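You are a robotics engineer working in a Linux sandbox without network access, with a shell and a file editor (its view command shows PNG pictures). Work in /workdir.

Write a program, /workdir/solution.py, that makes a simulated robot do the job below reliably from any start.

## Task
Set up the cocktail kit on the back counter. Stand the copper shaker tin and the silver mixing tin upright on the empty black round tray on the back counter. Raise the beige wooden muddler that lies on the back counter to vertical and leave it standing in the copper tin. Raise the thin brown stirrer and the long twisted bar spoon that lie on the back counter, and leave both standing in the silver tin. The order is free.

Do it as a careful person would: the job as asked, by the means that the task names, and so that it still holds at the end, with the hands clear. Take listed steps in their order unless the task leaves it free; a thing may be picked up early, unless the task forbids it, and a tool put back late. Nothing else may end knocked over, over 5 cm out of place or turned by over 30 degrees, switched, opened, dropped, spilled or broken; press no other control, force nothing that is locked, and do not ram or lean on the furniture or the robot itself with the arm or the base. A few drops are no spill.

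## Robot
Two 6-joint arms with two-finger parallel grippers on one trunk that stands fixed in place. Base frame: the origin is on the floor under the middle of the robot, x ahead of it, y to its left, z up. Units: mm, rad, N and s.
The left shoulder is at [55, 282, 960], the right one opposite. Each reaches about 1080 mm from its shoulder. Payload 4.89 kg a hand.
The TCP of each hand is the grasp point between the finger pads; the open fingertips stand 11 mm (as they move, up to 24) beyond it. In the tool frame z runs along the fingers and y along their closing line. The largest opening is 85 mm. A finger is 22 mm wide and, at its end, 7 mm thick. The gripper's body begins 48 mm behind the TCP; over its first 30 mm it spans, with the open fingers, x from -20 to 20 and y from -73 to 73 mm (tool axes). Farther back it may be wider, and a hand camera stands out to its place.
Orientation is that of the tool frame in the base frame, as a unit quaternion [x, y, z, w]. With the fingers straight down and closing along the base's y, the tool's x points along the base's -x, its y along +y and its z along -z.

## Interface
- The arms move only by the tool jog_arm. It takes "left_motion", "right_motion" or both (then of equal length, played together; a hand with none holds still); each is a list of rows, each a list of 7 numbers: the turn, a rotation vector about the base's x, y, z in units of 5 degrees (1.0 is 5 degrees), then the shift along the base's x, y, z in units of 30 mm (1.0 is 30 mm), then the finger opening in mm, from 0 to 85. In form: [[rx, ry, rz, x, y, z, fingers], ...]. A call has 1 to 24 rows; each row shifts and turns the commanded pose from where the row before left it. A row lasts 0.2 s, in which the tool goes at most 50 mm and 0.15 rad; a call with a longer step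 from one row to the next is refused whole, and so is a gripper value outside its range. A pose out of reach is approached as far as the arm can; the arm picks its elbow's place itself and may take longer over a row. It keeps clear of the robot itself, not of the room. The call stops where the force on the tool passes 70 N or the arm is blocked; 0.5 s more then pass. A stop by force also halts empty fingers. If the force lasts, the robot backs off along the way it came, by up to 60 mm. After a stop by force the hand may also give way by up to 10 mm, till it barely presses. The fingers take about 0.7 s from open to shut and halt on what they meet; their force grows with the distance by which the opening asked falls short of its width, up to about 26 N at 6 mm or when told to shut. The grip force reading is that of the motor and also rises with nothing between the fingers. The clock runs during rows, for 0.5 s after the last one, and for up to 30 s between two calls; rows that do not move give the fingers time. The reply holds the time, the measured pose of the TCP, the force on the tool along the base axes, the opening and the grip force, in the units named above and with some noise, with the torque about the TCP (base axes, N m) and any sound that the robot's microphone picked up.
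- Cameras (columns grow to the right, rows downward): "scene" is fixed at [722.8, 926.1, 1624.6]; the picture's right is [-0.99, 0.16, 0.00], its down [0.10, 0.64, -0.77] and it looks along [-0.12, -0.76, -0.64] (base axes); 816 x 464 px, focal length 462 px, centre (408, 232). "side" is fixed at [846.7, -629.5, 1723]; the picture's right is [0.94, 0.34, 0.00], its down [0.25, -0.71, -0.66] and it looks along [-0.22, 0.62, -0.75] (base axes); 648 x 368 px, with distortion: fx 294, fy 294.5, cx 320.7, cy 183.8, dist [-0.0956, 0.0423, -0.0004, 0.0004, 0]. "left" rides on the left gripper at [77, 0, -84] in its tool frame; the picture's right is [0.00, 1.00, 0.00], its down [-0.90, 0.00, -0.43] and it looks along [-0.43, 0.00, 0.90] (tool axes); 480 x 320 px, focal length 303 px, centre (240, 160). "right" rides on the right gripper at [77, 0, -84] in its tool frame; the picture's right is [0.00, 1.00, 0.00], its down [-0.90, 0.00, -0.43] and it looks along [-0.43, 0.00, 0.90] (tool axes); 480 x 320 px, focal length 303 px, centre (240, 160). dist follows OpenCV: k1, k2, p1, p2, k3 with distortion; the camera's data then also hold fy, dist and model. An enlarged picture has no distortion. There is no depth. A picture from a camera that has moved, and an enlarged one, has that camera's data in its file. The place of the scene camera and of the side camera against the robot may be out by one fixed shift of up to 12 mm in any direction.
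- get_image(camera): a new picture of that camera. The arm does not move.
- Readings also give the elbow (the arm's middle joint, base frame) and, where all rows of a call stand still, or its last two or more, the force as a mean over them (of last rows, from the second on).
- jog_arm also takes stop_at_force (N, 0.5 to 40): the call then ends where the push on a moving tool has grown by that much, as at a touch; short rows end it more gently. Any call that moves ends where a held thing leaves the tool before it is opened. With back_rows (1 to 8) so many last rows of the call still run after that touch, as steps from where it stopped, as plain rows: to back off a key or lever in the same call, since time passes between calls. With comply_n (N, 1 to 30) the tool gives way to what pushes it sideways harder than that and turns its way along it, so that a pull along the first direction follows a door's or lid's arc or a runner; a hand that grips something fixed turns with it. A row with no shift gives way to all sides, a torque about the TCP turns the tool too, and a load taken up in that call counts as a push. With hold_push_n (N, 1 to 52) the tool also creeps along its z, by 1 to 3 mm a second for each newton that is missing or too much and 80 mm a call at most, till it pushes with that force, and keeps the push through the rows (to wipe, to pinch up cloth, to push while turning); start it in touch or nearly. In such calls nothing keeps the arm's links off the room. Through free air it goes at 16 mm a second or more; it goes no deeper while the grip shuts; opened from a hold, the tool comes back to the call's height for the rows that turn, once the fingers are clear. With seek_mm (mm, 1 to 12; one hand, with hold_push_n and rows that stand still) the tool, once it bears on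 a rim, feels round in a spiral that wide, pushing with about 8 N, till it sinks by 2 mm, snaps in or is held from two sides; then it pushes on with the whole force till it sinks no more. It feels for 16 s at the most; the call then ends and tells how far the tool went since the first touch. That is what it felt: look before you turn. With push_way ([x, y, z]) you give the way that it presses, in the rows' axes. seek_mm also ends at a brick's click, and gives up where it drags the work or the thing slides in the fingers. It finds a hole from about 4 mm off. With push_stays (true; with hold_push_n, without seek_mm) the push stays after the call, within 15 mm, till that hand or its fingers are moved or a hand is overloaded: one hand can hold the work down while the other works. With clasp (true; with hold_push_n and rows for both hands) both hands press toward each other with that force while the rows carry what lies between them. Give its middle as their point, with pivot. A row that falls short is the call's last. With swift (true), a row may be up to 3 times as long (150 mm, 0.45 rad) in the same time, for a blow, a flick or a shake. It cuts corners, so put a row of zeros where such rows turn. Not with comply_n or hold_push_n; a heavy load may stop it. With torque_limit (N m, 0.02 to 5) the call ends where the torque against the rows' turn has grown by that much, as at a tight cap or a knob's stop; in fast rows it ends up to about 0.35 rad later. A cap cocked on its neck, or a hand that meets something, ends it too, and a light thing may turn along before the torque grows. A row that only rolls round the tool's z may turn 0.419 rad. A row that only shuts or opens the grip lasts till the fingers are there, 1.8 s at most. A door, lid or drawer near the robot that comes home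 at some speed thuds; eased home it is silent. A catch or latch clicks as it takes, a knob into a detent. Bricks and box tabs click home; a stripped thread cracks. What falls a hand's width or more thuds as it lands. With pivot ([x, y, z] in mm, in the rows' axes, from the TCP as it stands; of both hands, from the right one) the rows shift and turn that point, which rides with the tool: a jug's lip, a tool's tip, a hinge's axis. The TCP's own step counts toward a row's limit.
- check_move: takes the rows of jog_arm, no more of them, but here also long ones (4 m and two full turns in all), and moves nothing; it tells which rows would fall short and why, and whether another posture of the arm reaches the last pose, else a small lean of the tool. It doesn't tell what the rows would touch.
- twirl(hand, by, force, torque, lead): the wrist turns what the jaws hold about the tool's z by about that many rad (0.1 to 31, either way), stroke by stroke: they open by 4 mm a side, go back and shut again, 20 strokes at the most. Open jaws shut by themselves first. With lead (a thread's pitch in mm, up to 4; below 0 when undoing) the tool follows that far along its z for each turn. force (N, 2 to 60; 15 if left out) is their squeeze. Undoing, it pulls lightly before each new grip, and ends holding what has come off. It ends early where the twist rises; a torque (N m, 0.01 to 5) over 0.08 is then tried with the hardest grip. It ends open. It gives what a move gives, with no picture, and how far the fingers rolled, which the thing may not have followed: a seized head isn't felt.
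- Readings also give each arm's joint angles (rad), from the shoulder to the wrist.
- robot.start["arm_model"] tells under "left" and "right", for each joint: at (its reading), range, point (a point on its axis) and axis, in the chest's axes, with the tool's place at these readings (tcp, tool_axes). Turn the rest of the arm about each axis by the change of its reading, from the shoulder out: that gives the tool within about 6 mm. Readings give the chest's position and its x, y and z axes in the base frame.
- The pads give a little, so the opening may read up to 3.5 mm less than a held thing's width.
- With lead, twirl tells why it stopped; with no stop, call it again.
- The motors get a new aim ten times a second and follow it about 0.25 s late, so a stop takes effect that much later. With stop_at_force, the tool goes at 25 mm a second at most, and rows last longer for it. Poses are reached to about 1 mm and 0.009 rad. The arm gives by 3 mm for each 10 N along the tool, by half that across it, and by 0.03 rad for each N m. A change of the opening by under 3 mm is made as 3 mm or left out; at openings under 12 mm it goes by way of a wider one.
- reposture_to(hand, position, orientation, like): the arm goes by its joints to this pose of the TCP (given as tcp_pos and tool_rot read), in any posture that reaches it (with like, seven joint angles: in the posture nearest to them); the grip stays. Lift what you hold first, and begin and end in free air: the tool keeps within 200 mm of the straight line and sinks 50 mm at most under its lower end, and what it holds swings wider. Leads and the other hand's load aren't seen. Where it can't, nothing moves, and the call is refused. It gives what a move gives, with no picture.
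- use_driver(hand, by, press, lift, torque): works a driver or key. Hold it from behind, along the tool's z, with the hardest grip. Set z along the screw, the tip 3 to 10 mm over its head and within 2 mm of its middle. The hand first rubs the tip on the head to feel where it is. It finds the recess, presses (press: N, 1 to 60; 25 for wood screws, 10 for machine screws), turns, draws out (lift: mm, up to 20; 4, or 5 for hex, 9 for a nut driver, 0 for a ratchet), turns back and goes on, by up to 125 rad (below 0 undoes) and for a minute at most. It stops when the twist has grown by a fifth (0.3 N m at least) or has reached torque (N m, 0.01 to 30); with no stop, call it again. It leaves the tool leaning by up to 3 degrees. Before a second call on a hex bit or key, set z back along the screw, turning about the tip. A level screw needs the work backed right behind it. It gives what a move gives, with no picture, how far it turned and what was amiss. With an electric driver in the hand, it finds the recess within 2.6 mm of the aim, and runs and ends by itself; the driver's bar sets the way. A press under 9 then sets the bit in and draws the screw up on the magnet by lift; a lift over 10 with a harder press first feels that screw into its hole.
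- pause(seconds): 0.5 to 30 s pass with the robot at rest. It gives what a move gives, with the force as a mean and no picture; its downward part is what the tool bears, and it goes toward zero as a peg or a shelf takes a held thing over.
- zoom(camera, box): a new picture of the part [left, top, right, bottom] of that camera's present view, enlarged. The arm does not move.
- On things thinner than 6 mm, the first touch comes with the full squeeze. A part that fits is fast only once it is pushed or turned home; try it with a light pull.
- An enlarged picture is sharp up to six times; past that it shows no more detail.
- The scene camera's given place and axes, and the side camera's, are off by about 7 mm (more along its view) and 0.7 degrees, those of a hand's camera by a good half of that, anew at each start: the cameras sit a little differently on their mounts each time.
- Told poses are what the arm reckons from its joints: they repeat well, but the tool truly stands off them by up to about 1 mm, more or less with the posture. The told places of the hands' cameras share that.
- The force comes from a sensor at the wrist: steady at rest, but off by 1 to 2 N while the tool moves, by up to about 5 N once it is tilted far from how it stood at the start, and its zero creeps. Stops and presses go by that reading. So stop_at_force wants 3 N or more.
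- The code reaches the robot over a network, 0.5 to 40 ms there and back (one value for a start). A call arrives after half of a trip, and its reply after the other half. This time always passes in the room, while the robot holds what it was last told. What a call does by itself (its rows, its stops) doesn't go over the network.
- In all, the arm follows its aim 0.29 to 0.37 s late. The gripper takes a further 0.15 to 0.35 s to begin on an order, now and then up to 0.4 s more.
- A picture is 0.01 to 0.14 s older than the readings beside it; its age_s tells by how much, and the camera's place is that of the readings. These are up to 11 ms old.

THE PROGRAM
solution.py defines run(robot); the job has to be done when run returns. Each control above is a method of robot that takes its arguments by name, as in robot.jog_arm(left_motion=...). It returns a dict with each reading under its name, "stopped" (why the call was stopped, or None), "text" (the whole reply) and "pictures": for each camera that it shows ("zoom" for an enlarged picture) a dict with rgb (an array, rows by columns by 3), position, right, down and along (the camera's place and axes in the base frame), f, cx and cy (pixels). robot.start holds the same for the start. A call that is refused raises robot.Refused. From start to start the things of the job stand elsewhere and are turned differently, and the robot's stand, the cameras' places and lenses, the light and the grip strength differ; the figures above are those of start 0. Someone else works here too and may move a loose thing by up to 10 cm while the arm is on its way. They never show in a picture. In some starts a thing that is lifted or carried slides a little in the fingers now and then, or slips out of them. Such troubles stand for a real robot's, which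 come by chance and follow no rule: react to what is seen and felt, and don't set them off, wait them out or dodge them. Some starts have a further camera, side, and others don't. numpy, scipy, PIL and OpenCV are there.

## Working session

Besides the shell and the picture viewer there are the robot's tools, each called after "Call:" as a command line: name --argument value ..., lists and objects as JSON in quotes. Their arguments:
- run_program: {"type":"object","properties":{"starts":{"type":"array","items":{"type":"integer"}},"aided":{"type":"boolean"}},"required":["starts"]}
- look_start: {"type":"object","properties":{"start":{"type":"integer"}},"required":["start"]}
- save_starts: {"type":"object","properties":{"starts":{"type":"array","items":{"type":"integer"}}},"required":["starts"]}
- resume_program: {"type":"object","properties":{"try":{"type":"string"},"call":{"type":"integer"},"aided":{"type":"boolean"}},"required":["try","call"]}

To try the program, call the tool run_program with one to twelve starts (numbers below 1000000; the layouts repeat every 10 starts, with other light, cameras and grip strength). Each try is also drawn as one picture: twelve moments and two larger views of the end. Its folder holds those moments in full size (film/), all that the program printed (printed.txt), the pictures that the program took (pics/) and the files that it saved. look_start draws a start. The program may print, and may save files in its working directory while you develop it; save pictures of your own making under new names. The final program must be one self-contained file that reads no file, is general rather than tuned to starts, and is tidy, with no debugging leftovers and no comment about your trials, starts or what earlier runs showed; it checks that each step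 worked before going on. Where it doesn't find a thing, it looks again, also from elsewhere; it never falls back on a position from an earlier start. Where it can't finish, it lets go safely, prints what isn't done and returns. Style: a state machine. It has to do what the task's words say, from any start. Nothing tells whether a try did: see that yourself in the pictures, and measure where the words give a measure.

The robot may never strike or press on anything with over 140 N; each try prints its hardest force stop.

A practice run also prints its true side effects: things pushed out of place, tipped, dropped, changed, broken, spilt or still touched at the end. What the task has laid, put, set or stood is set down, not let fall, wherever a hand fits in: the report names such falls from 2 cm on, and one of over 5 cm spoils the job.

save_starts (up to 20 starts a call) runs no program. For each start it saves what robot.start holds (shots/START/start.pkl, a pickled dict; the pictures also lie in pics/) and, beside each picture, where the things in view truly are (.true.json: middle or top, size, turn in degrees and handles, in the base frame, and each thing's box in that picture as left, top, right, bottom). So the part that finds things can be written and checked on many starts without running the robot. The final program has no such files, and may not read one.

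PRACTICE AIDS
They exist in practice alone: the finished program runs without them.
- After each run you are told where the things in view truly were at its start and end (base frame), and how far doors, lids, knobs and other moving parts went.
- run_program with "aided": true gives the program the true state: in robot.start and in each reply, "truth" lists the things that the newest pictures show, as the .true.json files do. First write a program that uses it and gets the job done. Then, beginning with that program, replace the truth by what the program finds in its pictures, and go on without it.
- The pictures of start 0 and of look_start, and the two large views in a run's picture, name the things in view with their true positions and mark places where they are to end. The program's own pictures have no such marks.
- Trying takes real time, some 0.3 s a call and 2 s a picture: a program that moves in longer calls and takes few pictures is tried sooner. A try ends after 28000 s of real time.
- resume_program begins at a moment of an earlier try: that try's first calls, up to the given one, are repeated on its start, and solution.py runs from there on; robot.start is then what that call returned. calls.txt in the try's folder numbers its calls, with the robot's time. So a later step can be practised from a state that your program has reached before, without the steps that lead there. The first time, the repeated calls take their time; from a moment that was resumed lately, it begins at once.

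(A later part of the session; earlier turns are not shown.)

```bash
cd /workdir; cat src/vision.py
```

```text
# ---------------------------------------------------------------- pictures

def blur(image, sigma):
    return cv2.GaussianBlur(image, (0, 0), sigma)


class View:
    """A picture with its camera. Spheres (x, y, z, radius) that stand in the way are masked out."""

    def __init__(self, picture, blockers=()):
        self.eye = np.array(picture["position"], float)
        self.axes = np.array([picture["right"], picture["down"], picture["along"]], float)
        self.focal, self.centre = picture["f"], np.array([picture["cx"], picture["cy"]]) - 0.5
        red, green, blue = np.moveaxis(np.log(picture["rgb"].astype(np.float32) + 10), -1, 0)
        self.light, self.redness = (red + 2 * green + blue) / 4, red - green
        self.warmth = red - blue - np.float32(np.percentile(red - blue, 25))
        self.clear = np.ones(self.light.shape, np.float32)
        self.cache = {}
        for *centre, radius in blockers:
            depth = (centre - self.eye) @ self.axes[2]
            if depth > max(radius, 0.4 * np.linalg.norm(centre - self.eye)):
                cv2.circle(self.clear, tuple(map(int, self.project(np.array(centre)))),
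                           int(self.focal * radius / depth), 0, -1)

    def project(self, points):
        local = (points - self.eye) @ self.axes.T
        return self.centre + self.focal * local[..., :2] / np.maximum(local[..., 2:], 1.0)

    def pixel_size(self, points):
        """The size in mm of a pixel at these points."""
        return float(np.median(np.linalg.norm(points - self.eye, axis=-1))) / self.focal

    def without(self, bodies, front=None):
        """This view with the bodies masked out and, given the counter's front, all but the free counter top."""
        view = copy.copy(self)
        view.clear, view.cache = self.clear.copy(), {}
        for body in bodies:
            ring = CIRCLE @ frame(body.axis, (0.6, 0.7, 0.4)).T
            ends = (body.foot - 4 * body.axis, body.head + 4 * body.axis)
            outline = np.vstack([end + ring * (radius + 5) for end, radius in zip(ends, body.radii)])
            outline = outline[(outline - self.eye) @ self.axes[2] > 10]
            if len(outline) > 2:
                cv2.fillConvexPoly(view.clear, cv2.convexHull(self.project(outline).astype(np.int32)), 0)
        if front is not None:
            pixels = np.moveaxis(np.indices(self.clear.shape)[::-1], 0, -1)
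            rays = (pixels - self.centre) / self.focal @ self.axes[:2] + self.axes[2]
            depth = self.eye[0] + rays[..., 0] * (COUNTER_Z - self.eye[2]) / np.minimum(rays[..., 2], -1e-3) - front
            view.clear[(depth < 5) | (depth > GLASS_DEPTH)] = 0
        return view

    def sample(self, image, points):
        """The image where these points show, zero outside."""
        flat = self.project(points).reshape(-1, 2).astype(np.float32)
        padded = np.resize(flat, (-(-len(flat) // 1024), 1024, 2))
        values = cv2.remap(image, padded, None, cv2.INTER_LINEAR)
        return values.reshape(-1, *image.shape[2:])[:len(flat)].reshape(*points.shape[:-1], *image.shape[2:])

    def edges(self, sigma):
        """Per pixel: the direction of the edge as a doubled angle, as long as it is plain (0 to 1), and the mask."""
        if not self.cache.keys() >= {0}:
            tensor = 0
            for channel in (blur(self.light, 0.7), 0.5 * blur(self.warmth, 1.0)):
                gy, gx = np.gradient(channel)
                tensor = tensor + blur(np.dstack([gy * gy - gx * gx, -2 * gx * gy, gx * gx + gy * gy]), 0.7)
            strength = np.sqrt(tensor[..., 2:]) + 1e-6
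            field_ = tensor[..., :2] / strength / (strength + 2 * np.percentile(strength, 30) + 0.01)
            self.cache[0] = np.dstack([field_ * self.clear[..., None], self.clear]).astype(np.float32)
        if sigma not in self.cache:
            self.cache[sigma] = blur(self.cache[0], sigma)
        return self.cache[sigma]

    def support(self, curves, spread):
        """For each piece of the curves: how well an edge runs along it within spread mm, and if it is in view."""
        dx, dy = np.moveaxis(unit(np.diff(self.project(curves), axis=-2)), -1, 0)
        sigma = round(spread / self.pixel_size(curves[..., 0, :]))
        cos, sin, clear = np.moveaxis(self.sample(self.edges(sigma), (curves[..., 1:, :] + curves[..., :-1, :]) / 2),
                                      -1, 0)
        return cos * (dx * dx - dy * dy) + sin * 2 * dx * dy, clear

    def mark(self, name, pixel):
        """What sets a stick off from its surroundings (by about 1), the mask, and the width of the blur in mm."""
        sigma = max(0.8, round((3.6 if name == "bar spoon" else 1.6) / pixel) / 2)
        if (name, sigma) not in self.cache:
            if name == "bar spoon":
                image = np.sqrt(np.maximum(cv2.cornerMinEigenVal(self.light, 3, 3), 0)) / 0.08
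            elif name == "stirrer":
                image = (self.redness + 0.4 * self.warmth) / 0.12
            else:
                image = (np.minimum(self.warmth, 0.45) + 0.5 * self.light) / 0.35
            self.cache[name, sigma] = np.dstack([blur(image, sigma), self.clear])
        return self.cache[name, sigma], sigma * pixel


@dataclass
class Sighting:
    body: Body
    score: float
    seen: float = 1.0    # the part of it that was in view


def grid(*ranges):
    return np.stack(np.meshgrid(*[np.arange(*r) for r in ranges], indexing="ij"), -1).reshape(-1, len(ranges))


def peaks(candidates, scores, apart, count):
    """The best candidates that lie apart from each other."""
    scores, found = scores.copy(), []
    for _ in range(count):
        found.append(candidates[scores.argmax()])
        scores[(np.abs(candidates - found[-1]) < apart).all(1)] = -np.inf
    return found


def climb(score, start, steps, rounds):
    """Raises score, which takes rows of parameters, from start by a search on ever finer grids."""
    best, steps = np.array(start, float), np.array(steps, float)
    span = 2 if len(best) <= 3 else 1
    moves = grid(*[(-span, span + 1)] * len(best))
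    moves = moves[np.argsort(np.abs(moves).sum(1), kind="stable")]
    for _ in range(rounds):
        for _ in range(6):
            scores = score(best + moves * steps)
            move = moves[scores.argmax()]
            best += move * steps
            if np.abs(move).max() < span:
                break
        steps /= 2
    return best, float(scores.max())


# ---------------------------------------------------------------- finding the counter, the tray and the tins

def camera_error(view, hand, gap):
    """How far a hand's camera sits from its told place (tool axes), by the light side faces of the fingers."""
    tip, inner, outer, length = fingertip(gap), gap / 2 + 1.8, gap / 2 + 7.1, 35.0
    along, across = np.linspace(tip - length + 3, tip - 3, 6), np.linspace(inner + 1.2, outer - 1.2, 3)
    border = [[11, y, z, 0, way, 0] for y, way in ((inner, 1), (outer, -1)) for z in along]
    border += [[11, y, z, 0, 0, way] for z, way in ((tip - length, 1.6), (tip, -1.6)) for y in across]
    points, inward = np.hsplit(np.vstack([border, np.array(border) * [1, -1, 1, 1, -1, 1]]), 2)
    light = np.dstack([blur(view.light, 0.8), np.ones_like(view.light)])

    def contrast(shifts, inset=0.5):
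        on, off = (view.sample(light, hand.to_base(points + way * inset * inward - shifts[:, None])) for way in (1, -1))
        return np.where(off[..., 1] > 0.99, np.tanh((on - off)[..., 0] / 0.4), 0.7).mean(1)

    shifts = grid((-12, 12.5), (-10, 10.5), (-12, 16.5))
    error, score = climb(contrast, shifts[contrast(shifts, 0.9).argmax()], (0.5, 0.5, 0.5), 3)
    return error if score > 0.7 else np.zeros(3)


def mean_support(views, curves, spread):
    """The mean support of each curve in the views; a curve that is hardly in view gets little."""
    support, clear = np.sum([view.support(curves, spread) for view in views], axis=(0, -1))
    return support / (clear + 10)


def find_front(views):
    """The x of the counter's front edge: the farthest long straight line before the bare top."""
    xs = np.arange(380.0, 760.0)
    lines = np.stack(np.broadcast_arrays(xs[:, None], np.arange(-500.0, 700.0, 15.0), COUNTER_Z), axis=-1)
    plain = xs[mean_support(views, lines, 0) > 0.36]
    return float(plain.max()) if len(plain) else None


def find_tray(views, places):
    """The middle (x, y) of the empty tray near one of these places; a tray full of glasses looks cluttered."""
    def rim(p, spread=0):
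        return mean_support(views, np.c_[p, np.full(len(p), COUNTER_Z + TRAY_RIM)][:, None] + TRAY_RADIUS * CIRCLE,
                            spread)

    def clutter(p):
        floor = np.r_[p, COUNTER_Z] + np.vstack([radius * CIRCLE for radius in (30, 60, 90, 115)])
        edges = np.vstack([view.sample(view.edges(0), floor) for view in views])
        return np.hypot(edges[:, 0], edges[:, 1]).sum() / (edges[:, 2].sum() + 1)

    fits = [climb(rim, place, (3, 3), 3) for place in peaks(places, rim(places, 2.5), 60, 4)]
    place, support = max(fits, key=lambda fit: fit[1] - clutter(fit[0]))
    return place if support > 0.3 and clutter(place) < 0.33 else None


def tin_support(views, shape, feet, axes, spread, pieces=48):
    """How well the outline of a tin at each of these places follows the edges in the views."""
    total = seen = 0
    for view in views:
        rise = ((view.eye - feet) * axes).sum(1, keepdims=True)
        out = view.eye - feet - rise * axes
        girth = shape.radius(rise)
        graze = np.arccos(np.clip(girth / (np.linalg.norm(out, axis=1, keepdims=True) + 1e-6), -1, 1))
        out = unit(out)
        side = np.cross(axes, out)

        def wall(angle, height):
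            return (feet[:, None] + height[..., None] * axes[:, None]
                    + (shape.radius(height) * np.cos(angle))[..., None] * out[:, None]
                    + (shape.radius(height) * np.sin(angle))[..., None] * side[:, None])

        sweep, run = np.linspace(-1, 1, pieces + 1)[None], np.linspace(0, shape.height, pieces // 3 + 1)[None]
        curves = [(wall(sweep * np.where(rise > shape.height, math.pi, graze), run[:, -1:]), 1.0),
                  (wall(sweep[:, ::4] * np.where(rise < 0, math.pi, graze), run[:, :1]), graze / 2),
                  (wall(graze, run), graze > 0), (wall(-graze, run), graze > 0)]
        for curve, weight in curves:
            support, clear = view.support(curve, spread)
            total, seen = total + (support * weight).sum(1), seen + (clear * weight).sum(1)
    return total / (seen + 0.5 * pieces)


def best_tin(views, name, placing, candidates, steps):
    """The best sighting of a tin near the candidates, which placing turns into feet and axes."""
    shape = TINS[name]

    def score(p, spread=0, pieces=48):
        return tin_support(views, shape, *placing(p), spread, pieces)

    def coloured(tin):
        points = np.linspace(tin.foot, tin.head, 12)[:, None] + 15 * CIRCLE[::8]
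        warmth, clear = np.sum([view.sample(np.dstack([view.warmth * view.clear, view.clear]), points)
                                for view in views], axis=(0, 1, 2))
        return (warmth / (clear + 1) > 0.4) == (name == "copper tin")

    steps = np.array(steps, float)
    rough = np.concatenate([score(part, steps[0], 24) for part in np.array_split(candidates, len(candidates) // 9000 + 1)])
    found = [Sighting(None, 0.0)]
    for start in peaks(candidates, rough, 7 * steps, 6):
        fit, support = climb(score, climb(lambda p: score(p, steps[0] / 2), start, steps, 1)[0], steps / 2, 3)
        (foot,), (axis,) = placing(fit[None])
        tin = Body(name, foot, foot + axis * shape.height)
        if coloured(tin):
            found.append(Sighting(tin, support))
    return max(found, key=lambda sighting: sighting.score)


def find_standing_tin(views, name, room, places):
    def placing(p):
        return np.c_[p, room.floor(p)], np.tile(UP, (len(p), 1))

    return best_tin(views, name, placing, places, (2.5, 2.5))


def find_fallen_tin(views, name, room, places):
    """A tin that lies on its side, perhaps with one end on the tray's rim."""
    shape = TINS[name]

    def placing(p):
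        x, y, yaw, slope, lift = p.T
        axes = np.c_[np.cos(yaw) * np.cos(slope), np.sin(yaw) * np.cos(slope), np.sin(slope)]
        half = axes[:, 2] * shape.height / 2
        z = COUNTER_Z + 2 + lift + np.maximum(shape.foot * np.cos(slope) + half, shape.mouth * np.cos(slope) - half)
        return np.c_[x, y, z] - axes * shape.height / 2, axes

    attitudes = grid((0, math.tau, math.tau / 30), (shape.taper - 0.2, shape.taper + 0.21, 0.2), (0, 1))
    candidates = np.c_[np.repeat(places, len(attitudes), axis=0), np.tile(attitudes, (len(places), 1))]
    return best_tin(views, name, placing, candidates, (5, 5, 0.06, 0.06, 3))


def find_held_tin(view, tin, hand):
    """Where a tin that was gripped at this place has got to; it can slide and swing between the pads."""
    local, pivot = tin.moved(hand.to_local), np.array([0.0, 0.0, 12.0])
    tangent = unit(np.cross(local.axis, (0, 1, 0)))

    def placing(p):
        swing = Rotation.from_rotvec(p[:, 2:3] * [0, 1, 0] + p[:, 3:4] * tangent)
        feet = swing.apply(local.foot - pivot + p[:, :1] * local.axis + p[:, 1:2] * tangent) + pivot
        return hand.to_base(feet + p[:, 4:5] * [0, 1, 0]), swing.apply(local.axis) @ hand.R.T

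    slips = grid((-36, 7, 3), (-18, 19, 3), (-0.5, 0.51, 0.05), (-0.1, 0.11, 0.1), (0, 1))
    return best_tin([view], tin.name, placing, slips, (1.5, 1.5, 0.025, 0.03, 1))


# ---------------------------------------------------------------- finding the sticks

def ridge(view, name, origins, axes, stations, shown=True):
    """How plainly the shaft of a stick runs along each of these lines (up to 1)."""
    points = origins[:, None] + stations[:, None] * axes[:, None]
    across = unit(np.cross(axes, origins - view.eye))[:, None]
    image, fuzz = view.mark(name, view.pixel_size(origins + stations.mean() * axes))
    core, beside = 0.5 * STICKS[name].radius, 1.2 * STICKS[name].radius + 3.5 * fuzz
    mark, clear = np.moveaxis([view.sample(image, points + offset * across)
                               for offset in (-core, core, -beside, beside)], -1, 0)
    clear = (clear.min(0) > 0.99) & shown
    plain = np.tanh(1.5 * np.maximum(mark[:2].mean(0) - mark[2:].max(0), 0))
    return (plain * clear).sum(1) / (clear.sum(1) + 0.1 * len(stations))


def silhouette(view, name, strip):
    """For a strip of points along a stick: how surely each shows the stick (0 to 1), and if it is in view."""
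    mark, clear = np.moveaxis(view.sample(view.mark(name, view.pixel_size(strip))[0], strip), -1, 0)
    flanks = clear > 0.99
    flanks[:, 7:-7] = False
    clear = (clear > 0.99) & (flanks.sum(1, keepdims=True) >= 4)

    def against_flanks(values):
        return (values - np.ma.median(np.ma.array(values, mask=~flanks), axis=1).filled(0)[:, None]) * clear

    mark = against_flanks(mark)
    presence = 2 * mark / max(0.5, np.percentile(mark[:, 20:-20].max(1), 80)) - 0.5
    if name == "bar spoon":
        presence = np.maximum(presence, np.abs(against_flanks(view.sample(view.light, strip))) / 0.2 - 0.7)
    return np.clip(presence, 0, 1), clear


def trace(view, stick, slack, either_way=False):
    """Fits the silhouette of a lying stick near its supposed place, up to slack along it."""
    name, shape = stick.name, STICKS[stick.name]
    s, t = np.arange(-slack, shape.length + slack + 1.0), np.arange(-24.0, 25.0)
    widths = np.maximum(np.interp(np.arange(shape.length + 1), shape.stations, shape.widths),
                        min(shape.widths) + 0.4 * view.pixel_size(stick.middle))
    template = np.clip(widths[:, None] + 0.5 - np.abs(t[6:-6]), 0, 1).astype(np.float32)
    for _ in range(2):
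        axis, step = stick.axis, unit(np.cross(UP, stick.axis))
        if not shape.thin:
            step = step / abs(step @ unit(np.cross(axis, stick.middle - view.eye)))
        presence, clear = silhouette(view, name, stick.foot + s[:, None, None] * axis + t[:, None] * step)
        gain = ((presence - 0.5) * clear).astype(np.float32)
        fits = np.array([cv2.matchTemplate(gain, way.copy(), cv2.TM_CCORR)
                         for way in (template, template[::-1])[:1 + either_way]])
        fits -= 0.1 * np.abs(s[:fits.shape[1], None])
        flipped, first, shift = np.unravel_index(fits.argmax(), fits.shape)
        rows, placed = slice(first, first + len(template)), np.zeros_like(gain)
        placed[rows, shift:shift + template.shape[1]] = template[::-1] if flipped else template
        weight = presence * ndimage.maximum_filter1d(placed, 9, axis=1)
        mass = weight.sum(1)
        lean, offset = np.polyfit(s, weight @ t / np.maximum(mass, 1e-6), 1, w=np.minimum(mass, 3) + 1e-3)
        ends = [stick.foot + at * axis + (offset + lean * at) * step for at in s[rows][[0, -1]]]
        stick = Body(name, *(ends[::-1] if flipped else ends))
    filled = 2 * max(float(fits.max()), 0) / ((placed * clear).sum() + 1)
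    plain = ridge(view, name, stick.foot[None], stick.axis[None], np.arange(25, shape.length - 5, 4))[0]
    return Sighting(stick, float(filled * plain), float(clear[rows, 18 + shift].mean()))


def find_lying_stick(view, name, room, places):
    """The best sighting of a stick that lies across one of these places."""
    shape = STICKS[name]
    spots = np.c_[places, room.floor(places) + shape.radius]
    pixel = view.pixel_size(spots)
    mark, clear = np.moveaxis(view.mark(name, pixel)[0], -1, 0)
    strength = view.sample((mark - ndimage.grey_opening(mark, int(8 * shape.radius / pixel) + 5)) * clear, spots)
    spots = spots[np.argsort(-strength)[:1000 if shape.thin else 3000]][::1 if shape.thin else 3]
    yaws = np.arange(0, math.pi, math.pi / 36)
    lines = np.c_[np.repeat(spots, len(yaws), axis=0), np.tile(yaws, len(spots))]

    def score(p, reach):
        return ridge(view, name, p[:, :3], np.c_[np.cos(p[:, 3]), np.sin(p[:, 3]), np.zeros(len(p))],
                     np.linspace(-reach, reach, 9))

    found = []
    for line in peaks(lines, score(lines, 32), (60, 60, 60, 0.3), 4):
        line, _ = climb(lambda p: score(np.c_[p[:, :2], np.full(len(p), line[2]), p[:, 2]], 50), line[[0, 1, 3]],
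                        (1, 1, 0.02), 2)
        middle = np.r_[line[:2], room.floor(line[None, :2]) + shape.radius]
        half = level(line[2]) * shape.length / 2
        rough = trace(view, Body(name, middle - half, middle + half), int(shape.length / 2), either_way=True)
        found.append(trace(view, rough.body, 30, either_way=True))
    return max(found, key=lambda sighting: sighting.score * min(sighting.seen, 0.8))


def find_held_stick(view, stick, hand):
    """Where a stick that was gripped at this place has got to; it can swing between the pads."""
    hinge = hand.R[:, 1]
    reach = float((hand.p - stick.foot) @ stick.axis)

    def lines(swings):
        axes = Rotation.from_rotvec(swings[:, :1] * hinge).apply(stick.axis)
        return stick.foot + stick.axis * reach + swings[:, 1:] * np.cross(hinge, axes), axes

    def score(swings):
        return ridge(view, stick.name, *lines(swings), -np.arange(25, reach - 30, 4))

    swings = grid((-0.7, 0.7, 0.012), (-14, 14.5))
    swing, plain = climb(score, swings[score(swings).argmax()], (0.005, 0.5), 2)
    (pinch,), (axis,) = lines(swing[None])
    return Sighting(Body(stick.name, pinch - axis * reach, pinch + axis * (STICKS[stick.name].length - reach)), plain)


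def find_stick_in_tin(view, name, tin):
    """The best sighting of a stick that stands in the tin, seen over its rim and through its mouth."""
    shape, vessel = STICKS[name], TINS[tin.name]
    stations = np.arange(40, shape.length - 4, 3.0)

    def lines(p):
        feet = tin.foot + np.c_[p[:, :2], np.full(len(p), TIN_FLOOR)]
        return feet, unit(tin.head + np.c_[p[:, 2:], np.zeros(len(p))] - feet)

    def score(p):
        feet, axes = lines(p)
        points = feet[:, None] + stations[:, None] * axes[:, None]
        under = (tin.head[2] - points[..., 2:]) / (view.eye[2] - points[..., 2:])
        through = np.linalg.norm((points + under * (view.eye - points) - tin.head)[..., :2], axis=-1)
        shown = (under[..., 0] < 0) | (through < vessel.mouth - 3)
        inside = (np.hypot(*p[:, :2].T) < vessel.foot + 2) & (np.hypot(*p[:, 2:].T) < vessel.mouth + 2)
        return ridge(view, name, feet, axes, stations, shown) * inside

    feet = grid((-30, 31, 6), (-30, 31, 6))
    tops = np.vstack([(vessel.mouth - shape.radius) * CIRCLE[:, :2], grid((-24, 25, 12), (-24, 25, 12))])
    leans = np.c_[np.repeat(feet, len(tops), axis=0), np.tile(tops, (len(feet), 1))]
    lean, plain = max((climb(score, start, (2, 2, 1.5, 1.5), 2) for start in peaks(leans, score(leans), 15, 4)),
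                      key=lambda fit: fit[1])
    (foot,), (axis,) = lines(lean[None])
    return Sighting(Body(name, foot, foot + axis * shape.length), plain)
```

```bash
cd /workdir; cat src/proto.py; cat src/exphead.py; cat mock.py; cat ev.py; cat dev.py
```

```text
NAMES={'copper shaker tin':'copper tin','mixing tin':'silver tin','muddler':'muddler','drink stirrer':'stirrer','bar spoon':'bar spoon'}
FRONT={(724,-199):600,(636,-351):500,(693,-197):550,(665,-270):500,(680,-273):550,(715,-220):550,(715,-270):550}
def T(link,name):
    for t in link.readings['truth']:
        if NAMES.get(t['name'],t['name'])==name: return t
def body(t):
    n=NAMES[t['name']]; c=np.array(t['centre'])
    if n in TINS: a=UP*TINS[n].height/2
    else: a=-level(np.radians(t['yaw']))*STICKS[n].length/2
    if n=='stirrer': a=a
    return Body(n,c-a,c+a)

import pickle
def run(robot):
    data=[]
    try: go(robot,data)
    finally: pickle.dump(data,open('data.pkl','wb'))
def go(robot,data):
    link=Link(robot); room=Room()
    L,Rr=Arm('left',link,room),Arm('right',link,room); L.other,Rr.other=Rr,L
    cur=[None]; known={}
    def note():
        for t in link.readings.get('truth') or []:
            n=NAMES.get(t['name'],t['name'])
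            if n in known and n!=cur[0] and np.linalg.norm(np.subtract(known[n]['centre'],t['centre']))>4: print('MOVED',n,known[n]['centre'],t['centre'])
            known[n]=t
    jog0=link.jog
    def jog(side,rows,**o):
        s=jog0(side,rows,**o)
        a=L if side=='left' else Rr
        t=T(link,cur[0]) if cur[0] else None
        print('  %.1f'%link.readings['clock'],side[0],len(rows),a.pose.p,'F',a.read('force'),'gap',a.read('finger_gap'),a.read('grip_force'),(s or '')[:110],'nt',len(link.readings['truth']), (a.pose.to_local(t['centre']).round().tolist(),t['centre'],t['yaw'],t['tilt']) if t else '')
        note()
        return s
    link.jog=jog
    def upd(cams,tag=''):
        for c in cams:
            if c:
                r=robot.get_image(camera=c); link.readings['truth']=r['truth']; note()
                t=T(link,cur[0]) if cur[0] else None
                print('   pic',c,tag,'nt',len(r['truth']),(t['centre'],t['yaw'],t['tilt']) if t else '')
                data.append(dict(tag=tag,cam=c,pic=r['pictures'][c],truth=r['truth'],known=dict(known),cur=cur[0],readings={k:v for k,v in link.readings.items() if k.startswith(('left_','right_'))},held=L.held and (L.held.foot,L.held.head)))
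            note()
            for n in list(TINS)+list(STICKS):
                t=T(link,n)
                if t and (n in TINS or t['centre'][2]<930) and not (n==cur[0] and (L.held or Rr.held)): room.bodies[n]=body(t)
            t=T(link,'medium round tray')
            if t: room.tray=np.array(t['centre'][:2])
    upd([None])
    F=room.front=FRONT[tuple(int(v) for v in room.tray)]
    if F==500 and room.bodies['copper tin'].foot[0]>700: F=550
    sv=pointing(0,math.radians(78))
    L.travel(Pose(np.array([F-20,430,1240.]),sv)); upd(['left'],'survey')
    Rr.travel(Pose(np.array([F-20,-260,1240.]),sv)); upd(['right'],'survey')
    L.travel(Pose(np.array([F-20,160,1240.]),sv)); upd(['left'],'survey')
    L.travel(Pose(np.array([F-60,480,1240.]),sv))
    Rr.travel(Pose(np.array([F-20,-20,1240.]),sv)); upd(['right'],'survey')
    A=Rr
    for n,sg in (('copper tin',-1),('silver tin',1)):
      for attempt in range(2):
        try:
            print('==',n); cur[0]=n
            sh=TINS[n]
            def grasp():
                b=room.bodies[n]; best=None
                for hd in np.radians(np.arange(-40,70,15)):
                  for pitch in np.radians([75,65,55]):
                    for side in (-1,1):
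                        out=level(hd+side*math.pi/2); tau=math.atan((sh.mouth-sh.foot)/sh.height)
                        w=-(UP*math.cos(tau)+out*math.sin(tau)); h=level(hd)
                        R=frame(w*math.sin(pitch)+h*math.cos(pitch),-h*math.sin(pitch)+w*math.cos(pitch))
                        g=Pose(b.head+out*(sh.mouth-1.5)+w*16-R[:,2]*6,R)
                        spot=np.r_[room.tray+sg*68*np.array([0.64,0.77]),COUNTER_Z+8]
                        c=A.clearance(glide(g.shifted(UP*90),g),36,skip=(n,)).min()
                        e=g.shifted(spot-b.foot)
                        c=min(c,A.clearance(glide(e.shifted(UP*60),e),36,skip=(n,)).min())
                        sc=min(c,40)-abs(hd-0.3)*5-abs(pitch-1.2)*10
                        if best is None or sc>best[0]: best=(sc,g,c,hd,pitch,side)
                print(np.round(best[2:],2)); return best[1]
            g=grasp(); A.opening=85
            A.travel(g.shifted(UP*90))
            upd(('right','scene'),'hover'); g=grasp(); A.opening=36
            A.travel(g.shifted(UP*55),room_wanted=10)
            upd(('right',),'near')
            A.slide(g,15); A.fingers(0)
            b=room.bodies.pop(n); A.held=b.moved(A.pose.to_local)
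            A.slide(A.pose.shifted(UP*45),10)
            upd(('right',),'lifted')
            spot=np.r_[room.tray+sg*68*np.array([0.64,0.77]),COUNTER_Z+45]
            goal=g.shifted(spot-b.foot)
            A.travel(goal,speed=25,room_wanted=12,low=True)
            upd(('right',),'carried')
            A.slide(A.pose.shifted(-UP*30),10)
            A.feel(-UP*16)
            A.fingers(30); A.held=None
            room.bodies[n]=b.moved(lambda p:p+spot-b.foot-UP*40)
            A.slide(A.pose.shifted(UP*70),15); A.opening=85
            A.travel(Pose(np.array([F-20,-260 if sg>0 else -150,1240.]),sv)); upd(('right',),'placed')
            break
        except Failed as e:
            print('FAILED',e); A.held=None; A.fingers(36); A.slide(A.pose.shifted(UP*70)); A.travel(Pose(np.array([F-20,-100,1240.]),sv)); upd(('right','scene'),'failed')
    def watch(tin):
        best=None
        for hd in (90,80,70,60):
          for z in (1340,1310,1280,1250):
            for d in (280,320):
              R=pointing(math.radians(hd),math.atan2(z-1150,d)+0.444)
              eye=np.r_[tin.foot[:2]-d*level(math.radians(hd))[:2],z]
              g=Pose(eye-R@[77,0,-84],R)
              c=Rr.clearance(glide(g,g),85,alone=True).min()
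              sc=min(c,25)-abs(hd-80)*0.3+(z-1340)*0.08-(d-280)*0.03
              if best is None or sc>best[0]: best=(sc,g,hd,z,d,c)
        print('watch',np.round(best[2:])); Rr.opening=85
        Rr.travel(best[1])
    for n in ('stirrer','muddler','bar spoon'):
      for attempt in range(2):
        try:
            print('==',n); cur[0]=n
            sh=STICKS[n]; gap=26 if sh.radius<5 else 50
            watch(room.bodies[sh.tin])
            def grasp():
                b=room.bodies[n]; best=None
                for flip in (0,1):
                  bb=Body(n,b.head,b.foot) if flip else b
                  for th in (5,-5):
                    for dy in (0,0.1,-0.1):
                      R=pointing(azimuth(bb.axis)+dy,math.radians(90+th))
                      pt=bb.foot+bb.axis*sh.grip; pt[2]=COUNTER_Z+11*abs(math.sin(math.radians(th)))
                      g=Pose(pt-R[:,2]*fingertip(gap),R)
                      c=L.clearance(glide(g.shifted(UP*60),g),gap,skip=('counter',n)).min()
                      sc=min(c,15)-flip*10-abs(th-10)*0.2-abs(dy)*20
                      if best is None or sc>best[0]: best=(sc,g,bb,th,flip,c)
                print(np.round(best[3:],1)); return best[1:4]
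            g,b,th=grasp(); L.opening=85
            L.travel(g.shifted(UP*90))
            upd(('left','scene'),'hover'); g,b,th=grasp(); L.opening=gap
            L.travel(g.shifted(UP*40),room_wanted=10)
            upd(('left',),'near')
            L.slide(g.shifted(UP*6),15)
            L.feel(-UP*12,speed=1.0)
            L.slide(L.pose.shifted(UP*(0.8 if sh.radius<5 else 2.5)))
            L.fingers(0)
            room.bodies.pop(n); L.held=b.moved(L.pose.to_local)
            L.slide(L.pose.shifted(UP*40),8)
            upd(('left',),'lifted'); upd(('right',),'empty')
            tin=room.bodies[sh.tin]
            best=None
            for hd in np.radians(np.arange(-70,20,10)):
                ax=L.held.axis
                pitch=math.atan2(-ax[2],-ax[0])
                R=pointing(hd,pitch+(0.1 if n=='stirrer' else 0))
                low=Pose(tin.foot+UP*4-R@L.held.foot-(level(hd)*8 if n=='stirrer' else 0),R); high=low.shifted(UP*(TINS[sh.tin].height+15))
                c=L.clearance(glide(high,low),skip=(sh.tin,'tray'),held=None).min()
                sc=min(c,40)-abs(hd+0.4)*10
                if best is None or sc>best[0]: best=(sc,low,high,hd,c,pitch)
            print(np.round(best[3:],2)); _,low,high=best[:3]
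            L.travel(high,speed=30,room_wanted=20)
            upd(['right'],'above')
            L.slide(low.shifted(UP*10),15)
            L.feel(-UP*10)
            upd(['right'],'in')
            L.fingers(gap+10); L.held=None
            L.slide(L.pose.shifted(-low.R[:,2]*70+UP*10),10)
            L.opening=85
            L.travel(Pose(np.array([F-20,300,1240.]),sv))
            upd(['right','left'],'done')
            break
        except Failed as e:
            print('FAILED',e); L.held=None; L.fingers(50); L.slide(L.pose.shifted(UP*30)); L.travel(Pose(np.array([F-20,200,1240.]),sv)); upd(('left','scene'),'failed')
    Rr.travel(Pose(np.array([F-20,-260,1240.]),sv)); upd(('right',),'final')

NAMES={'copper shaker tin':'copper tin','mixing tin':'silver tin','muddler':'muddler','drink stirrer':'stirrer','bar spoon':'bar spoon'}
FRONT={(724,-199):600,(636,-351):500,(693,-197):550,(665,-270):500,(680,-273):550,(715,-220):550,(715,-270):550}
LOG=open('log.txt','w')
def log(*a): print(*a,file=LOG,flush=True)
def tbody(t):
    n=NAMES[t['name']]; c=np.array(t['centre'])
    a=UP*TINS[n].height/2 if n in TINS else -level(np.radians(t['yaw']))*STICKS[n].length/2
    return Body(n,c-a,c+a)
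def setup(robot):
    link=Link(robot); room=Room()
    L,Rr=Arm('left',link,room),Arm('right',link,room); L.other,Rr.other=Rr,L
    for t in robot.start['truth']:
        if t['name'] in NAMES: room.bodies[NAMES[t['name']]]=tbody(t)
        if t['name']=='medium round tray': room.tray=np.array(t['centre'][:2])
    room.front=FRONT[tuple(int(v) for v in room.tray)]
    return link,room,L,Rr
# kinematic stand-in for the robot: checks that the planning runs through
import sys,numpy as np,dev,time
from scipy.spatial.transform import Rotation as Ro
class Mock:
    class Refused(Exception): pass
    def __init__(s,k):
        s.start=dev.load(k); s.start['truth']=list(dev.truth(k).values()); s.r={k:v for k,v in s.start.items() if k not in('pictures','arm_model')}
        s.r['truth']=[]
    def jog_arm(s,**k):
        for h in('left','right'):
            rows=k.get(h+'_motion')
            if not rows: continue
            assert len(rows)<=24
            for r in rows:
                assert np.linalg.norm(r[3:6])*30<=50 and np.radians(np.linalg.norm(r[:3])*5)<=0.15,r
                s.r[h+'_tcp_pos']=(np.array(s.r[h+'_tcp_pos'])+np.array(r[3:6])*30).round(2).tolist()
                s.r[h+'_tool_rot']=(Ro.from_rotvec(np.radians(r[:3])*5)*Ro.from_quat(s.r[h+'_tool_rot'])).as_quat().tolist()
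                s.r[h+'_finger_gap']=r[6]; s.r['clock']+=0.2
        return dict(s.r)
    def get_image(s,camera): return dict(truth=[],pictures={camera:None})
if __name__=='__main__':
    exec(open('solution.py').read())
    for k in sys.argv[1:]:
        print('#########',k); t=time.time(); go(Mock(int(k)),[]); print('time',time.time()-t)
import sys,glob,time,dev
from dev import *
for f in ('core','plan','vision'): exec(open(f'/workdir/src/{f}.py').read())
FR={0:600,1:500,2:550,3:500,4:550,5:550,6:550,7:500,8:550,9:500}
def ownblock(d):
    r=d['readings']; s=d['cam']
    P=Pose(np.array(r[s+'_tcp_pos']),Rotation.from_quat(r[s+'_tool_rot']).as_matrix())
    h=finger_spheres(r[s+'_finger_gap'])
    return np.c_[P.to_base(h[:,:3]),h[:,3]+2.5]
def view(d): 
    v=View(d['pic'],ownblock(d)); v.rgb=d['pic']['rgb']; return v
def showfield(v,s=0):
    f=v.edges(s); a=np.arctan2(f[...,1],f[...,0]); m=np.hypot(f[...,0],f[...,1])
    im=cv2.cvtColor(np.dstack([(a/np.pi*90)%180,np.full_like(a,200),np.clip(m*255,0,255)]).astype(np.uint8),cv2.COLOR_HSV2RGB)
    im[v.clear==0]=(gam(v.rgb)[v.clear==0]*np.array([1,0.6,0.6])).astype(np.uint8); return im
def hpose(r,s): return Pose(np.array(r[s+'_tcp_pos']),Rotation.from_quat(r[s+'_tool_rot']).as_matrix())
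_C={}
def cal(s):
    if s not in _C:
        S=load(s); _C[s]={sd:camera_error(View(S['pictures'][sd]),hpose(S,sd),S[sd+'_finger_gap']) for sd in ('left','right')}
    return _C[s]
def cview(d,s):
    p=dict(d['pic']); p['position']=p['position']+hpose(d['readings'],d['cam']).R@cal(s)[d['cam']]
    v=View(p,ownblock(d)); v.rgb=p['rgb']; v.pic=p; return v
def startviews(s):
    S=load(s); return [cview(dict(pic=S['pictures'][sd],readings=S,cam=sd),s) for sd in ('left','right')]
def tbody(t,n):
    c=np.array(t['centre']); a=UP*TINS[n].height/2 if n in TINS else -level(np.radians(t['yaw']))*STICKS[n].length/2
    return Body(n,c-a,c+a)
def err(b,t):
    d=b.middle-t.middle; return (round(float(d@t.axis),1),round(float(d@np.cross(UP,t.axis)),1),round(math.degrees((azimuth(b.axis)-azimuth(t.axis)+math.pi)%math.tau-math.pi),1))
def allblock(d):
    r=d['readings']; o='left' if d['cam']=='right' else 'right'; h=hand_spheres(r[o+'_finger_gap']); P=hpose(r,o)
    return np.vstack([ownblock(d),np.c_[P.to_base(h[:,:3]),h[:,3]+3]])
def cview2(d,s):
    p=dict(d['pic']); p['position']=p['position']+hpose(d['readings'],d['cam']).R@cal(s)[d['cam']]
    v=View(p,allblock(d)); v.rgb=p['rgb']; v.pic=p; return v
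def draw(v,b,col=(255,0,0),im=None):
    if im is None: im=gam(v.rgb); im[v.clear==0]=im[v.clear==0]//4*3
    for p in (b.foot,b.head): cv2.circle(im,tuple(v.project(p).round().astype(int).tolist()),4,col,1)
    for p in np.linspace(b.foot,b.head,12): cv2.circle(im,tuple(v.project(p).round().astype(int).tolist()),0,col,1)
    return im
def drawtin(v,b,im=None,col=(0,255,0)):
    if im is None: im=gam(v.rgb)
    ring=(frame(b.axis,(0.6,0.7,0.4))[:,:2]@CIRCLE[:,:2].T).T
    for e,r in zip((b.foot,b.head),b.radii):
        for p in v.project(e+ring*r): cv2.circle(im,tuple(np.clip(p,-99,999).round().astype(int).tolist()),1,col,-1)
    return im
import pickle,json,glob,numpy as np,cv2
def load(s): return pickle.load(open(f'/workdir/shots/{s}/start.pkl','rb'))
def truth(s):
    T={}
    for f in glob.glob(f'/workdir/shots/{s}/pics/*.true.json'):
        for t in json.load(open(f))['things']: T[t['name']]=t
    return T
def proj(c,P):
    d=np.asarray(P,float)-np.asarray(c['position'])
    z=d@np.asarray(c['along']); x=d@np.asarray(c['right'])/z; y=d@np.asarray(c['down'])/z
    if 'dist' in c:
        k1,k2,p1,p2,k3=c['dist']; r=x*x+y*y; s=1+k1*r+k2*r*r+k3*r**3
        x,y=x*s+2*p1*x*y+p2*(r+2*x*x), y*s+p1*(r+2*y*y)+2*p2*x*y
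    return np.stack([c['cx']+c['f']*x,c['cy']+c.get('fy',c['f'])*y],-1)
def ray(c,u,v):
    return np.asarray(c['along'])+np.asarray(c['right'])*(u-c['cx'])/c['f']+np.asarray(c['down'])*(v-c['cy'])/c['f']
def onz(c,u,v,z):
    r=ray(c,u,v); p=np.asarray(c['position']); return p+r*(z-p[2])/r[2]
def ortho(c,z,x0,x1,y0,y1,res=1.0):
    X,Y=np.meshgrid(np.arange(x0,x1,res),np.arange(y0,y1,res),indexing='ij')
    uv=proj(c,np.stack([X,Y,np.full_like(X,z)],-1)).astype(np.float32)-0.5
    return cv2.remap(c['rgb'],uv[...,0],uv[...,1],cv2.INTER_LINEAR)
def gam(im,g=0.6): return (255*(im/255.)**g).astype(np.uint8)
def save(n,im): cv2.imwrite(f'/workdir/v/{n}.png',im[...,::-1])
def loadpic(p):
    c=json.load(open(p[:-4]+'.json')); c['rgb']=cv2.imread(p)[...,::-1].copy(); return c
def plane(c,o,a,b,ar,br,res=1.0,grid=20,g=0.5):
    """image over the plane o+s*a+t*b ; columns s, rows t"""
    S,T=np.meshgrid(np.arange(*ar,res),np.arange(*br,res))
    P=np.asarray(o,float)+S[...,None]*np.asarray(a,float)+T[...,None]*np.asarray(b,float)
    uv=proj(c,P).astype(np.float32)-0.5
    im=gam(cv2.remap(c['rgb'],uv[...,0],uv[...,1],cv2.INTER_CUBIC),g)
    if grid:
        for s in range(int(np.ceil(ar[0]/grid))*grid,int(ar[1]),grid):
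            u=int((s-ar[0])/res); im[::4,u]=(255,255,0); cv2.putText(im,str(s),(u-8,10),0,0.33,(0,255,255))
        for t in range(int(np.ceil(br[0]/grid))*grid,int(br[1]),grid):
            v=int((t-br[0])/res); im[v,::4]=(255,255,0); cv2.putText(im,str(t),(0,v-2),0,0.33,(0,255,255))
    return im
def data(run): return pickle.load(open(f'/workdir/runs/{run}/data.pkl','rb'))
def mont(n,ims,cols,labels=None,sc=1.0):
    ims=[cv2.resize(i,None,fx=sc,fy=sc,interpolation=cv2.INTER_AREA) if sc!=1 else i.copy() for i in ims]
    H=max(i.shape[0] for i in ims);W=max(i.shape[1] for i in ims)
    M=np.zeros((H*((len(ims)+cols-1)//cols),W*cols,3),np.uint8)
    for k,i in enumerate(ims):
        if labels: cv2.putText(i,str(labels[k]),(3,12),0,0.42,(255,255,0))
        M[k//cols*H:k//cols*H+i.shape[0],k%cols*W:k%cols*W+i.shape[1]]=i
    save(n,M)
```

View /workdir/start0/pics/000_scene.png

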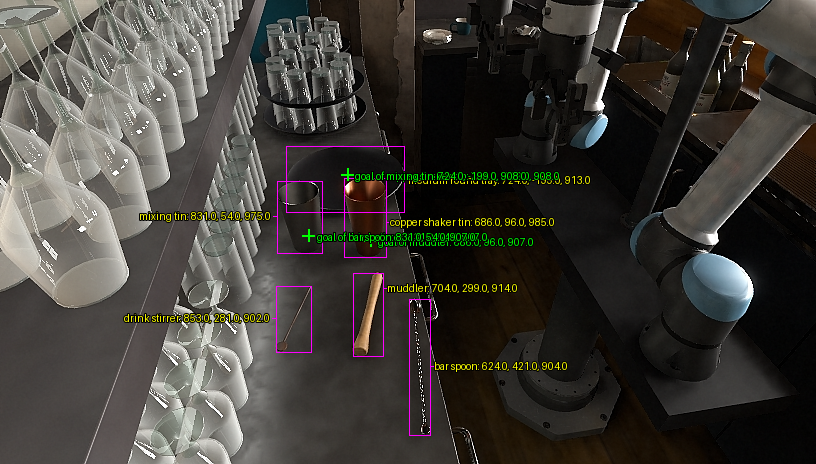

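```bash
cd /workdir; ls; ls runs | head -60; ls runs/006_start2; cat runs/006_start2/printed.txt | head -120; ls t*.py
```

```text
cal.py
dev.py
ev.py
lib0.py
mock.py
mont.py
pics
runs
shots
solution.py
src
start0
summ.py
t2.py
t3.py
t4.py
t_kin.py
v
002_start0
003_start0
004_start0
005_start0
006_start1
006_start10
006_start2
006_start3
006_start4
006_start5
006_start6
006_start7
006_start8
006_start9
007_start10
007_start2
007_start7
007_start8
calls.txt
data.pkl
film
film.png
pics
printed.txt
solution.py
  1.9 l 6 [ 529.9  430.8 1239.7] F [0.6, 0.6, 0.4] gap 85.2 0.0  nt 9 
MOVED wine glass [915.0, 442.0, 1430.0] [916.0, 355.0, 1430.0]
MOVED wine glass [916.0, 355.0, 1430.0] [915.0, 529.0, 1430.0]
MOVED wine glass [915.0, 529.0, 1430.0] [915.0, 442.0, 1430.0]
MOVED wine glass [915.0, 442.0, 1430.0] [916.0, 355.0, 1430.0]
MOVED wine glass [916.0, 355.0, 1430.0] [915.0, 529.0, 1430.0]
   pic left survey nt 9 
MOVED wine glass [915.0, 529.0, 1430.0] [915.0, 442.0, 1430.0]
MOVED wine glass [915.0, 442.0, 1430.0] [916.0, 355.0, 1430.0]
MOVED wine glass [916.0, 355.0, 1430.0] [915.0, 529.0, 1430.0]
  4.3 r 9 [ 530.4 -260.3 1240.6] F [-0.2, 0.3, 0.2] gap 85.2 0.1  nt 0 
   pic right survey nt 0 
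  6.7 l 9 [ 530.3  159.2 1239.9] F [0.7, 1.0, 1.0] gap 85.2 0.1  nt 0 
   pic left survey nt 0 
  9.5 l 11 [ 489.2  480.5 1240.5] F [0.1, 0.9, 0.8] gap 85.2 0.1  nt 0 
  11.9 r 9 [ 530.3  -20.  1239.5] F [-0.1, -0.4, 0.4] gap 85.2 0.0  nt 10 
MOVED wine glass [915.0, 529.0, 1430.0] [916.0, 8.0, 1430.0]
MOVED wine glass [916.0, 8.0, 1430.0] [914.0, -80.0, 1430.0]
MOVED wine glass [914.0, -80.0, 1430.0] [914.0, 96.0, 1430.0]
MOVED wine glass [914.0, 96.0, 1430.0] [915.0, -165.0, 1430.0]
MOVED wine glass [915.0, -165.0, 1430.0] [916.0, 8.0, 1430.0]
MOVED wine glass [916.0, 8.0, 1430.0] [914.0, -80.0, 1430.0]
MOVED wine glass [914.0, -80.0, 1430.0] [914.0, 96.0, 1430.0]
MOVED wine glass [914.0, 96.0, 1430.0] [915.0, -165.0, 1430.0]
   pic right survey nt 10 
MOVED wine glass [915.0, -165.0, 1430.0] [916.0, 8.0, 1430.0]
MOVED wine glass [916.0, 8.0, 1430.0] [914.0, -80.0, 1430.0]
MOVED wine glass [914.0, -80.0, 1430.0] [914.0, 96.0, 1430.0]
MOVED wine glass [914.0, 96.0, 1430.0] [915.0, -165.0, 1430.0]
== copper tin
[44.99  0.35  1.13  1.  ]
  14.2 r 7 [ 613.7   91.3 1150.2] F [0.0, -0.4, 0.4] gap 85.2 0.0  nt 0 
   pic right hover nt 0 
   pic scene hover nt 0 
[44.99  0.35  1.13  1.  ]
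  16.0 r 1 [ 615.1   90.7 1113.8] F [0.2, 0.0, 0.4] gap 36.4 0.0  nt 0 
   pic right near nt 0 
  17.8 r 6 [ 614.    91.  1060.4] F [0.2, -0.2, 0.7] gap 36.4 0.0  nt 0 
  19.6 r 3 [ 614.    91.  1060.4] F [0.2, -0.5, 0.4] gap 7.2 35.6  nt 0 
  21.2 r 5 [ 613.4   91.2 1104.6] F [0.3, 0.2, -2.2] gap 7.2 35.8  nt 0 
   pic right lifted nt 0 
  24.8 r 15 [ 633.2 -210.4 1105.1] F [-0.1, 0.3, -2.3] gap 7.2 35.7  nt 0 
   pic right carried nt 0 
  26.2 r 4 [ 633. -210. 1075.] F [0.2, 0.2, -1.7] gap 7.2 36.0  nt 0 
  29.0 r 14 [ 633.  -210.5 1066.3] F [0.4, 0.0, -1.5] gap 7.2 35.8 stopped in row 11 (right hand): the force on the tool changed by as much as was asked; the commanded pose now  nt 0 
  30.8 r 3 [ 633.  -210.6 1066.4] F [0.0, 0.2, 0.4] gap 30.4 0.1  nt 0 
  32.8 r 7 [ 633.1 -210.7 1136. ] F [-0.3, 0.2, 0.2] gap 30.4 0.0  nt 0 
  34.6 r 6 [ 530.3 -149.4 1240.4] F [0.0, -0.1, -0.2] gap 85.2 0.1  nt 10 ([-67.0, -96.0, 271.0], [654.0, -246.0, 990.0], 170.0, 0)
MOVED wine glass [915.0, -165.0, 1430.0] [914.0, -80.0, 1430.0]
MOVED wine glass [914.0, -80.0, 1430.0] [915.0, -253.0, 1430.0]
MOVED wine glass [915.0, -253.0, 1430.0] [916.0, 8.0, 1430.0]
MOVED wine glass [916.0, 8.0, 1430.0] [915.0, -165.0, 1430.0]
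MOVED wine glass [915.0, -165.0, 1430.0] [914.0, -80.0, 1430.0]
MOVED wine glass [914.0, -80.0, 1430.0] [915.0, -253.0, 1430.0]
MOVED wine glass [915.0, -253.0, 1430.0] [916.0, 8.0, 1430.0]
   pic right placed nt 10 ([654.0, -246.0, 990.0], 170.0, 0)
MOVED wine glass [916.0, 8.0, 1430.0] [915.0, -165.0, 1430.0]
MOVED wine glass [915.0, -165.0, 1430.0] [914.0, -80.0, 1430.0]
MOVED wine glass [914.0, -80.0, 1430.0] [915.0, -253.0, 1430.0]
MOVED wine glass [915.0, -253.0, 1430.0] [916.0, 8.0, 1430.0]
== silver tin
[24.95  0.35  0.96  1.  ]
  38.1 r 13 [ 792.3  153.3 1128.8] F [0.0, 0.0, 0.6] gap 85.2 0.1  nt 0 
   pic right hover nt 0 
   pic scene hover nt 0 
[24.95  0.35  0.96  1.  ]
  40.0 r 1 [ 793.3  153.  1094.1] F [0.1, 0.0, 0.2] gap 36.0 0.1  nt 0 
   pic right near nt 0 
  41.8 r 6 [ 793.   154.1 1038.7] F [0.4, 0.0, 0.4] gap 36.0 0.1  nt 0 
  43.6 r 3 [ 793.   154.2 1038.8] F [0.3, 0.4, 0.7] gap 8.8 36.2  nt 0 
  45.2 r 5 [ 793.1  154.6 1083.8] F [0.3, -0.1, -2.2] gap 8.8 35.7  nt 0 
   pic right lifted nt 0 
  48.4 r 13 [ 718.  -105.3 1083.4] F [0.3, 0.1, -1.8] gap 7.6 36.1  nt 0 
   pic right carried nt 0 
  49.9 r 4 [ 718.1 -105.2 1054. ] F [0.4, -0.2, -1.4] gap 7.6 35.6  nt 0 
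  52.5 r 14 [ 718.3 -105.6 1045.7] F [0.6, 0.2, 0.4] gap 7.6 35.1 stopped in row 11 (right hand): the force on the tool changed by as much as was asked; the commanded pose now  nt 0 
  54.3 r 3 [ 718.3 -105.6 1045.7] F [0.7, -0.2, 0.3] gap 30.0 0.1  nt 0 
  56.3 r 7 [ 717.9 -105.5 1115.9] F [0.4, -0.3, -0.3] gap 30.0 0.0  nt 0 
  59.6 r 11 [ 529.6 -259.8 1240.3] F [0.3, 0.4, 0.0] gap 84.8 0.1  nt 0 
   pic right placed nt 0 
== stirrer
watch [  80. 1340.  280.   59.]
  63.0 r 14 [ 707.2 -313.5 1307. ] F [0.4, 0.2, 0.7] gap 84.8 0.0  nt 0 
[ 5.   0.  37.1]
  66.9 l 16 [ 787.4  238.7 1014.7] F [-0.4, 0.9, 0.4] gap 85.2 0.1  nt 0 
   pic left hover nt 0 
   pic scene hover nt 0 
[ 5.   0.  37.1]
  68.5 l 2 [787.6 240.1 964.4] F [0.4, 1.2, 1.4] gap 26.4 0.2  nt 0 
   pic left near nt 0 
  70.2 l 5 [787.4 238.9 931.1] F [0.3, 1.0, 1.4] gap 26.4 0.0  nt 0 
  72.3 l 13 [787.5 238.8 926.2] F [-0.1, 0.6, 1.8] gap 26.4 0.1 stopped in row 8 (left hand): the force on the tool changed by as much as was asked; the commanded pose now li nt 0 
  73.2 l 1 [787.5 238.8 927. ] F [0.5, 0.1, 1.0] gap 26.4 0.1  nt 0 
  75.0 l 3 [787.4 238.6 929.8] F [-0.8, 0.0, 6.4] gap 0.0 25.6  nt 0 
  76.0 l 6 [787.2 238.6 946.9] F [0.0, 0.8, 0.0] gap 0.0 25.8 stopped in row 4 (left hand): the held thing left the tool; the commanded pose is now the measured one nt 0 
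FAILED the left arm was stopped: stopped in row 4 (left hand): the held thing left the tool; the commanded pose is now the measured one
  78.0 l 3 [787.2 238.7 947. ] F [0.0, 0.7, -0.2] gap 49.6 0.1  nt 0 
  79.0 l 2 [787.2 238.7 977. ] F [0.0, 0.7, 0.1] gap 49.6 0.0  nt 0 
  82.9 l 16 [ 529.5  199.9 1240.2] F [1.0, 0.7, 0.3] gap 49.6 0.1  nt 0 
   pic left failed nt 0 
   pic scene failed nt 0 
== stirrer
watch [  80. 1340.  280.   59.]
  83.7 r 1 [ 706.4 -313.3 1306.8] F [0.6, 0.7, 1.0] gap 84.8 0.1  nt 0 
Traceback (most recent call last):
  File "solution.py", line 416, in run
    try: go(robot,data)
         ~~^^^^^^^^^^^^
  File "solution.py", line 534, in go
    g,b,th=grasp(); L.opening=85
           ~~~~~^^
  File "solution.py", line 522, in grasp
    b=room.bodies[n]; best=None
      ~~~~~~~~~~~^^^
KeyError: 'stirrer'
t2.py
t3.py
t4.py
t_kin.py
```

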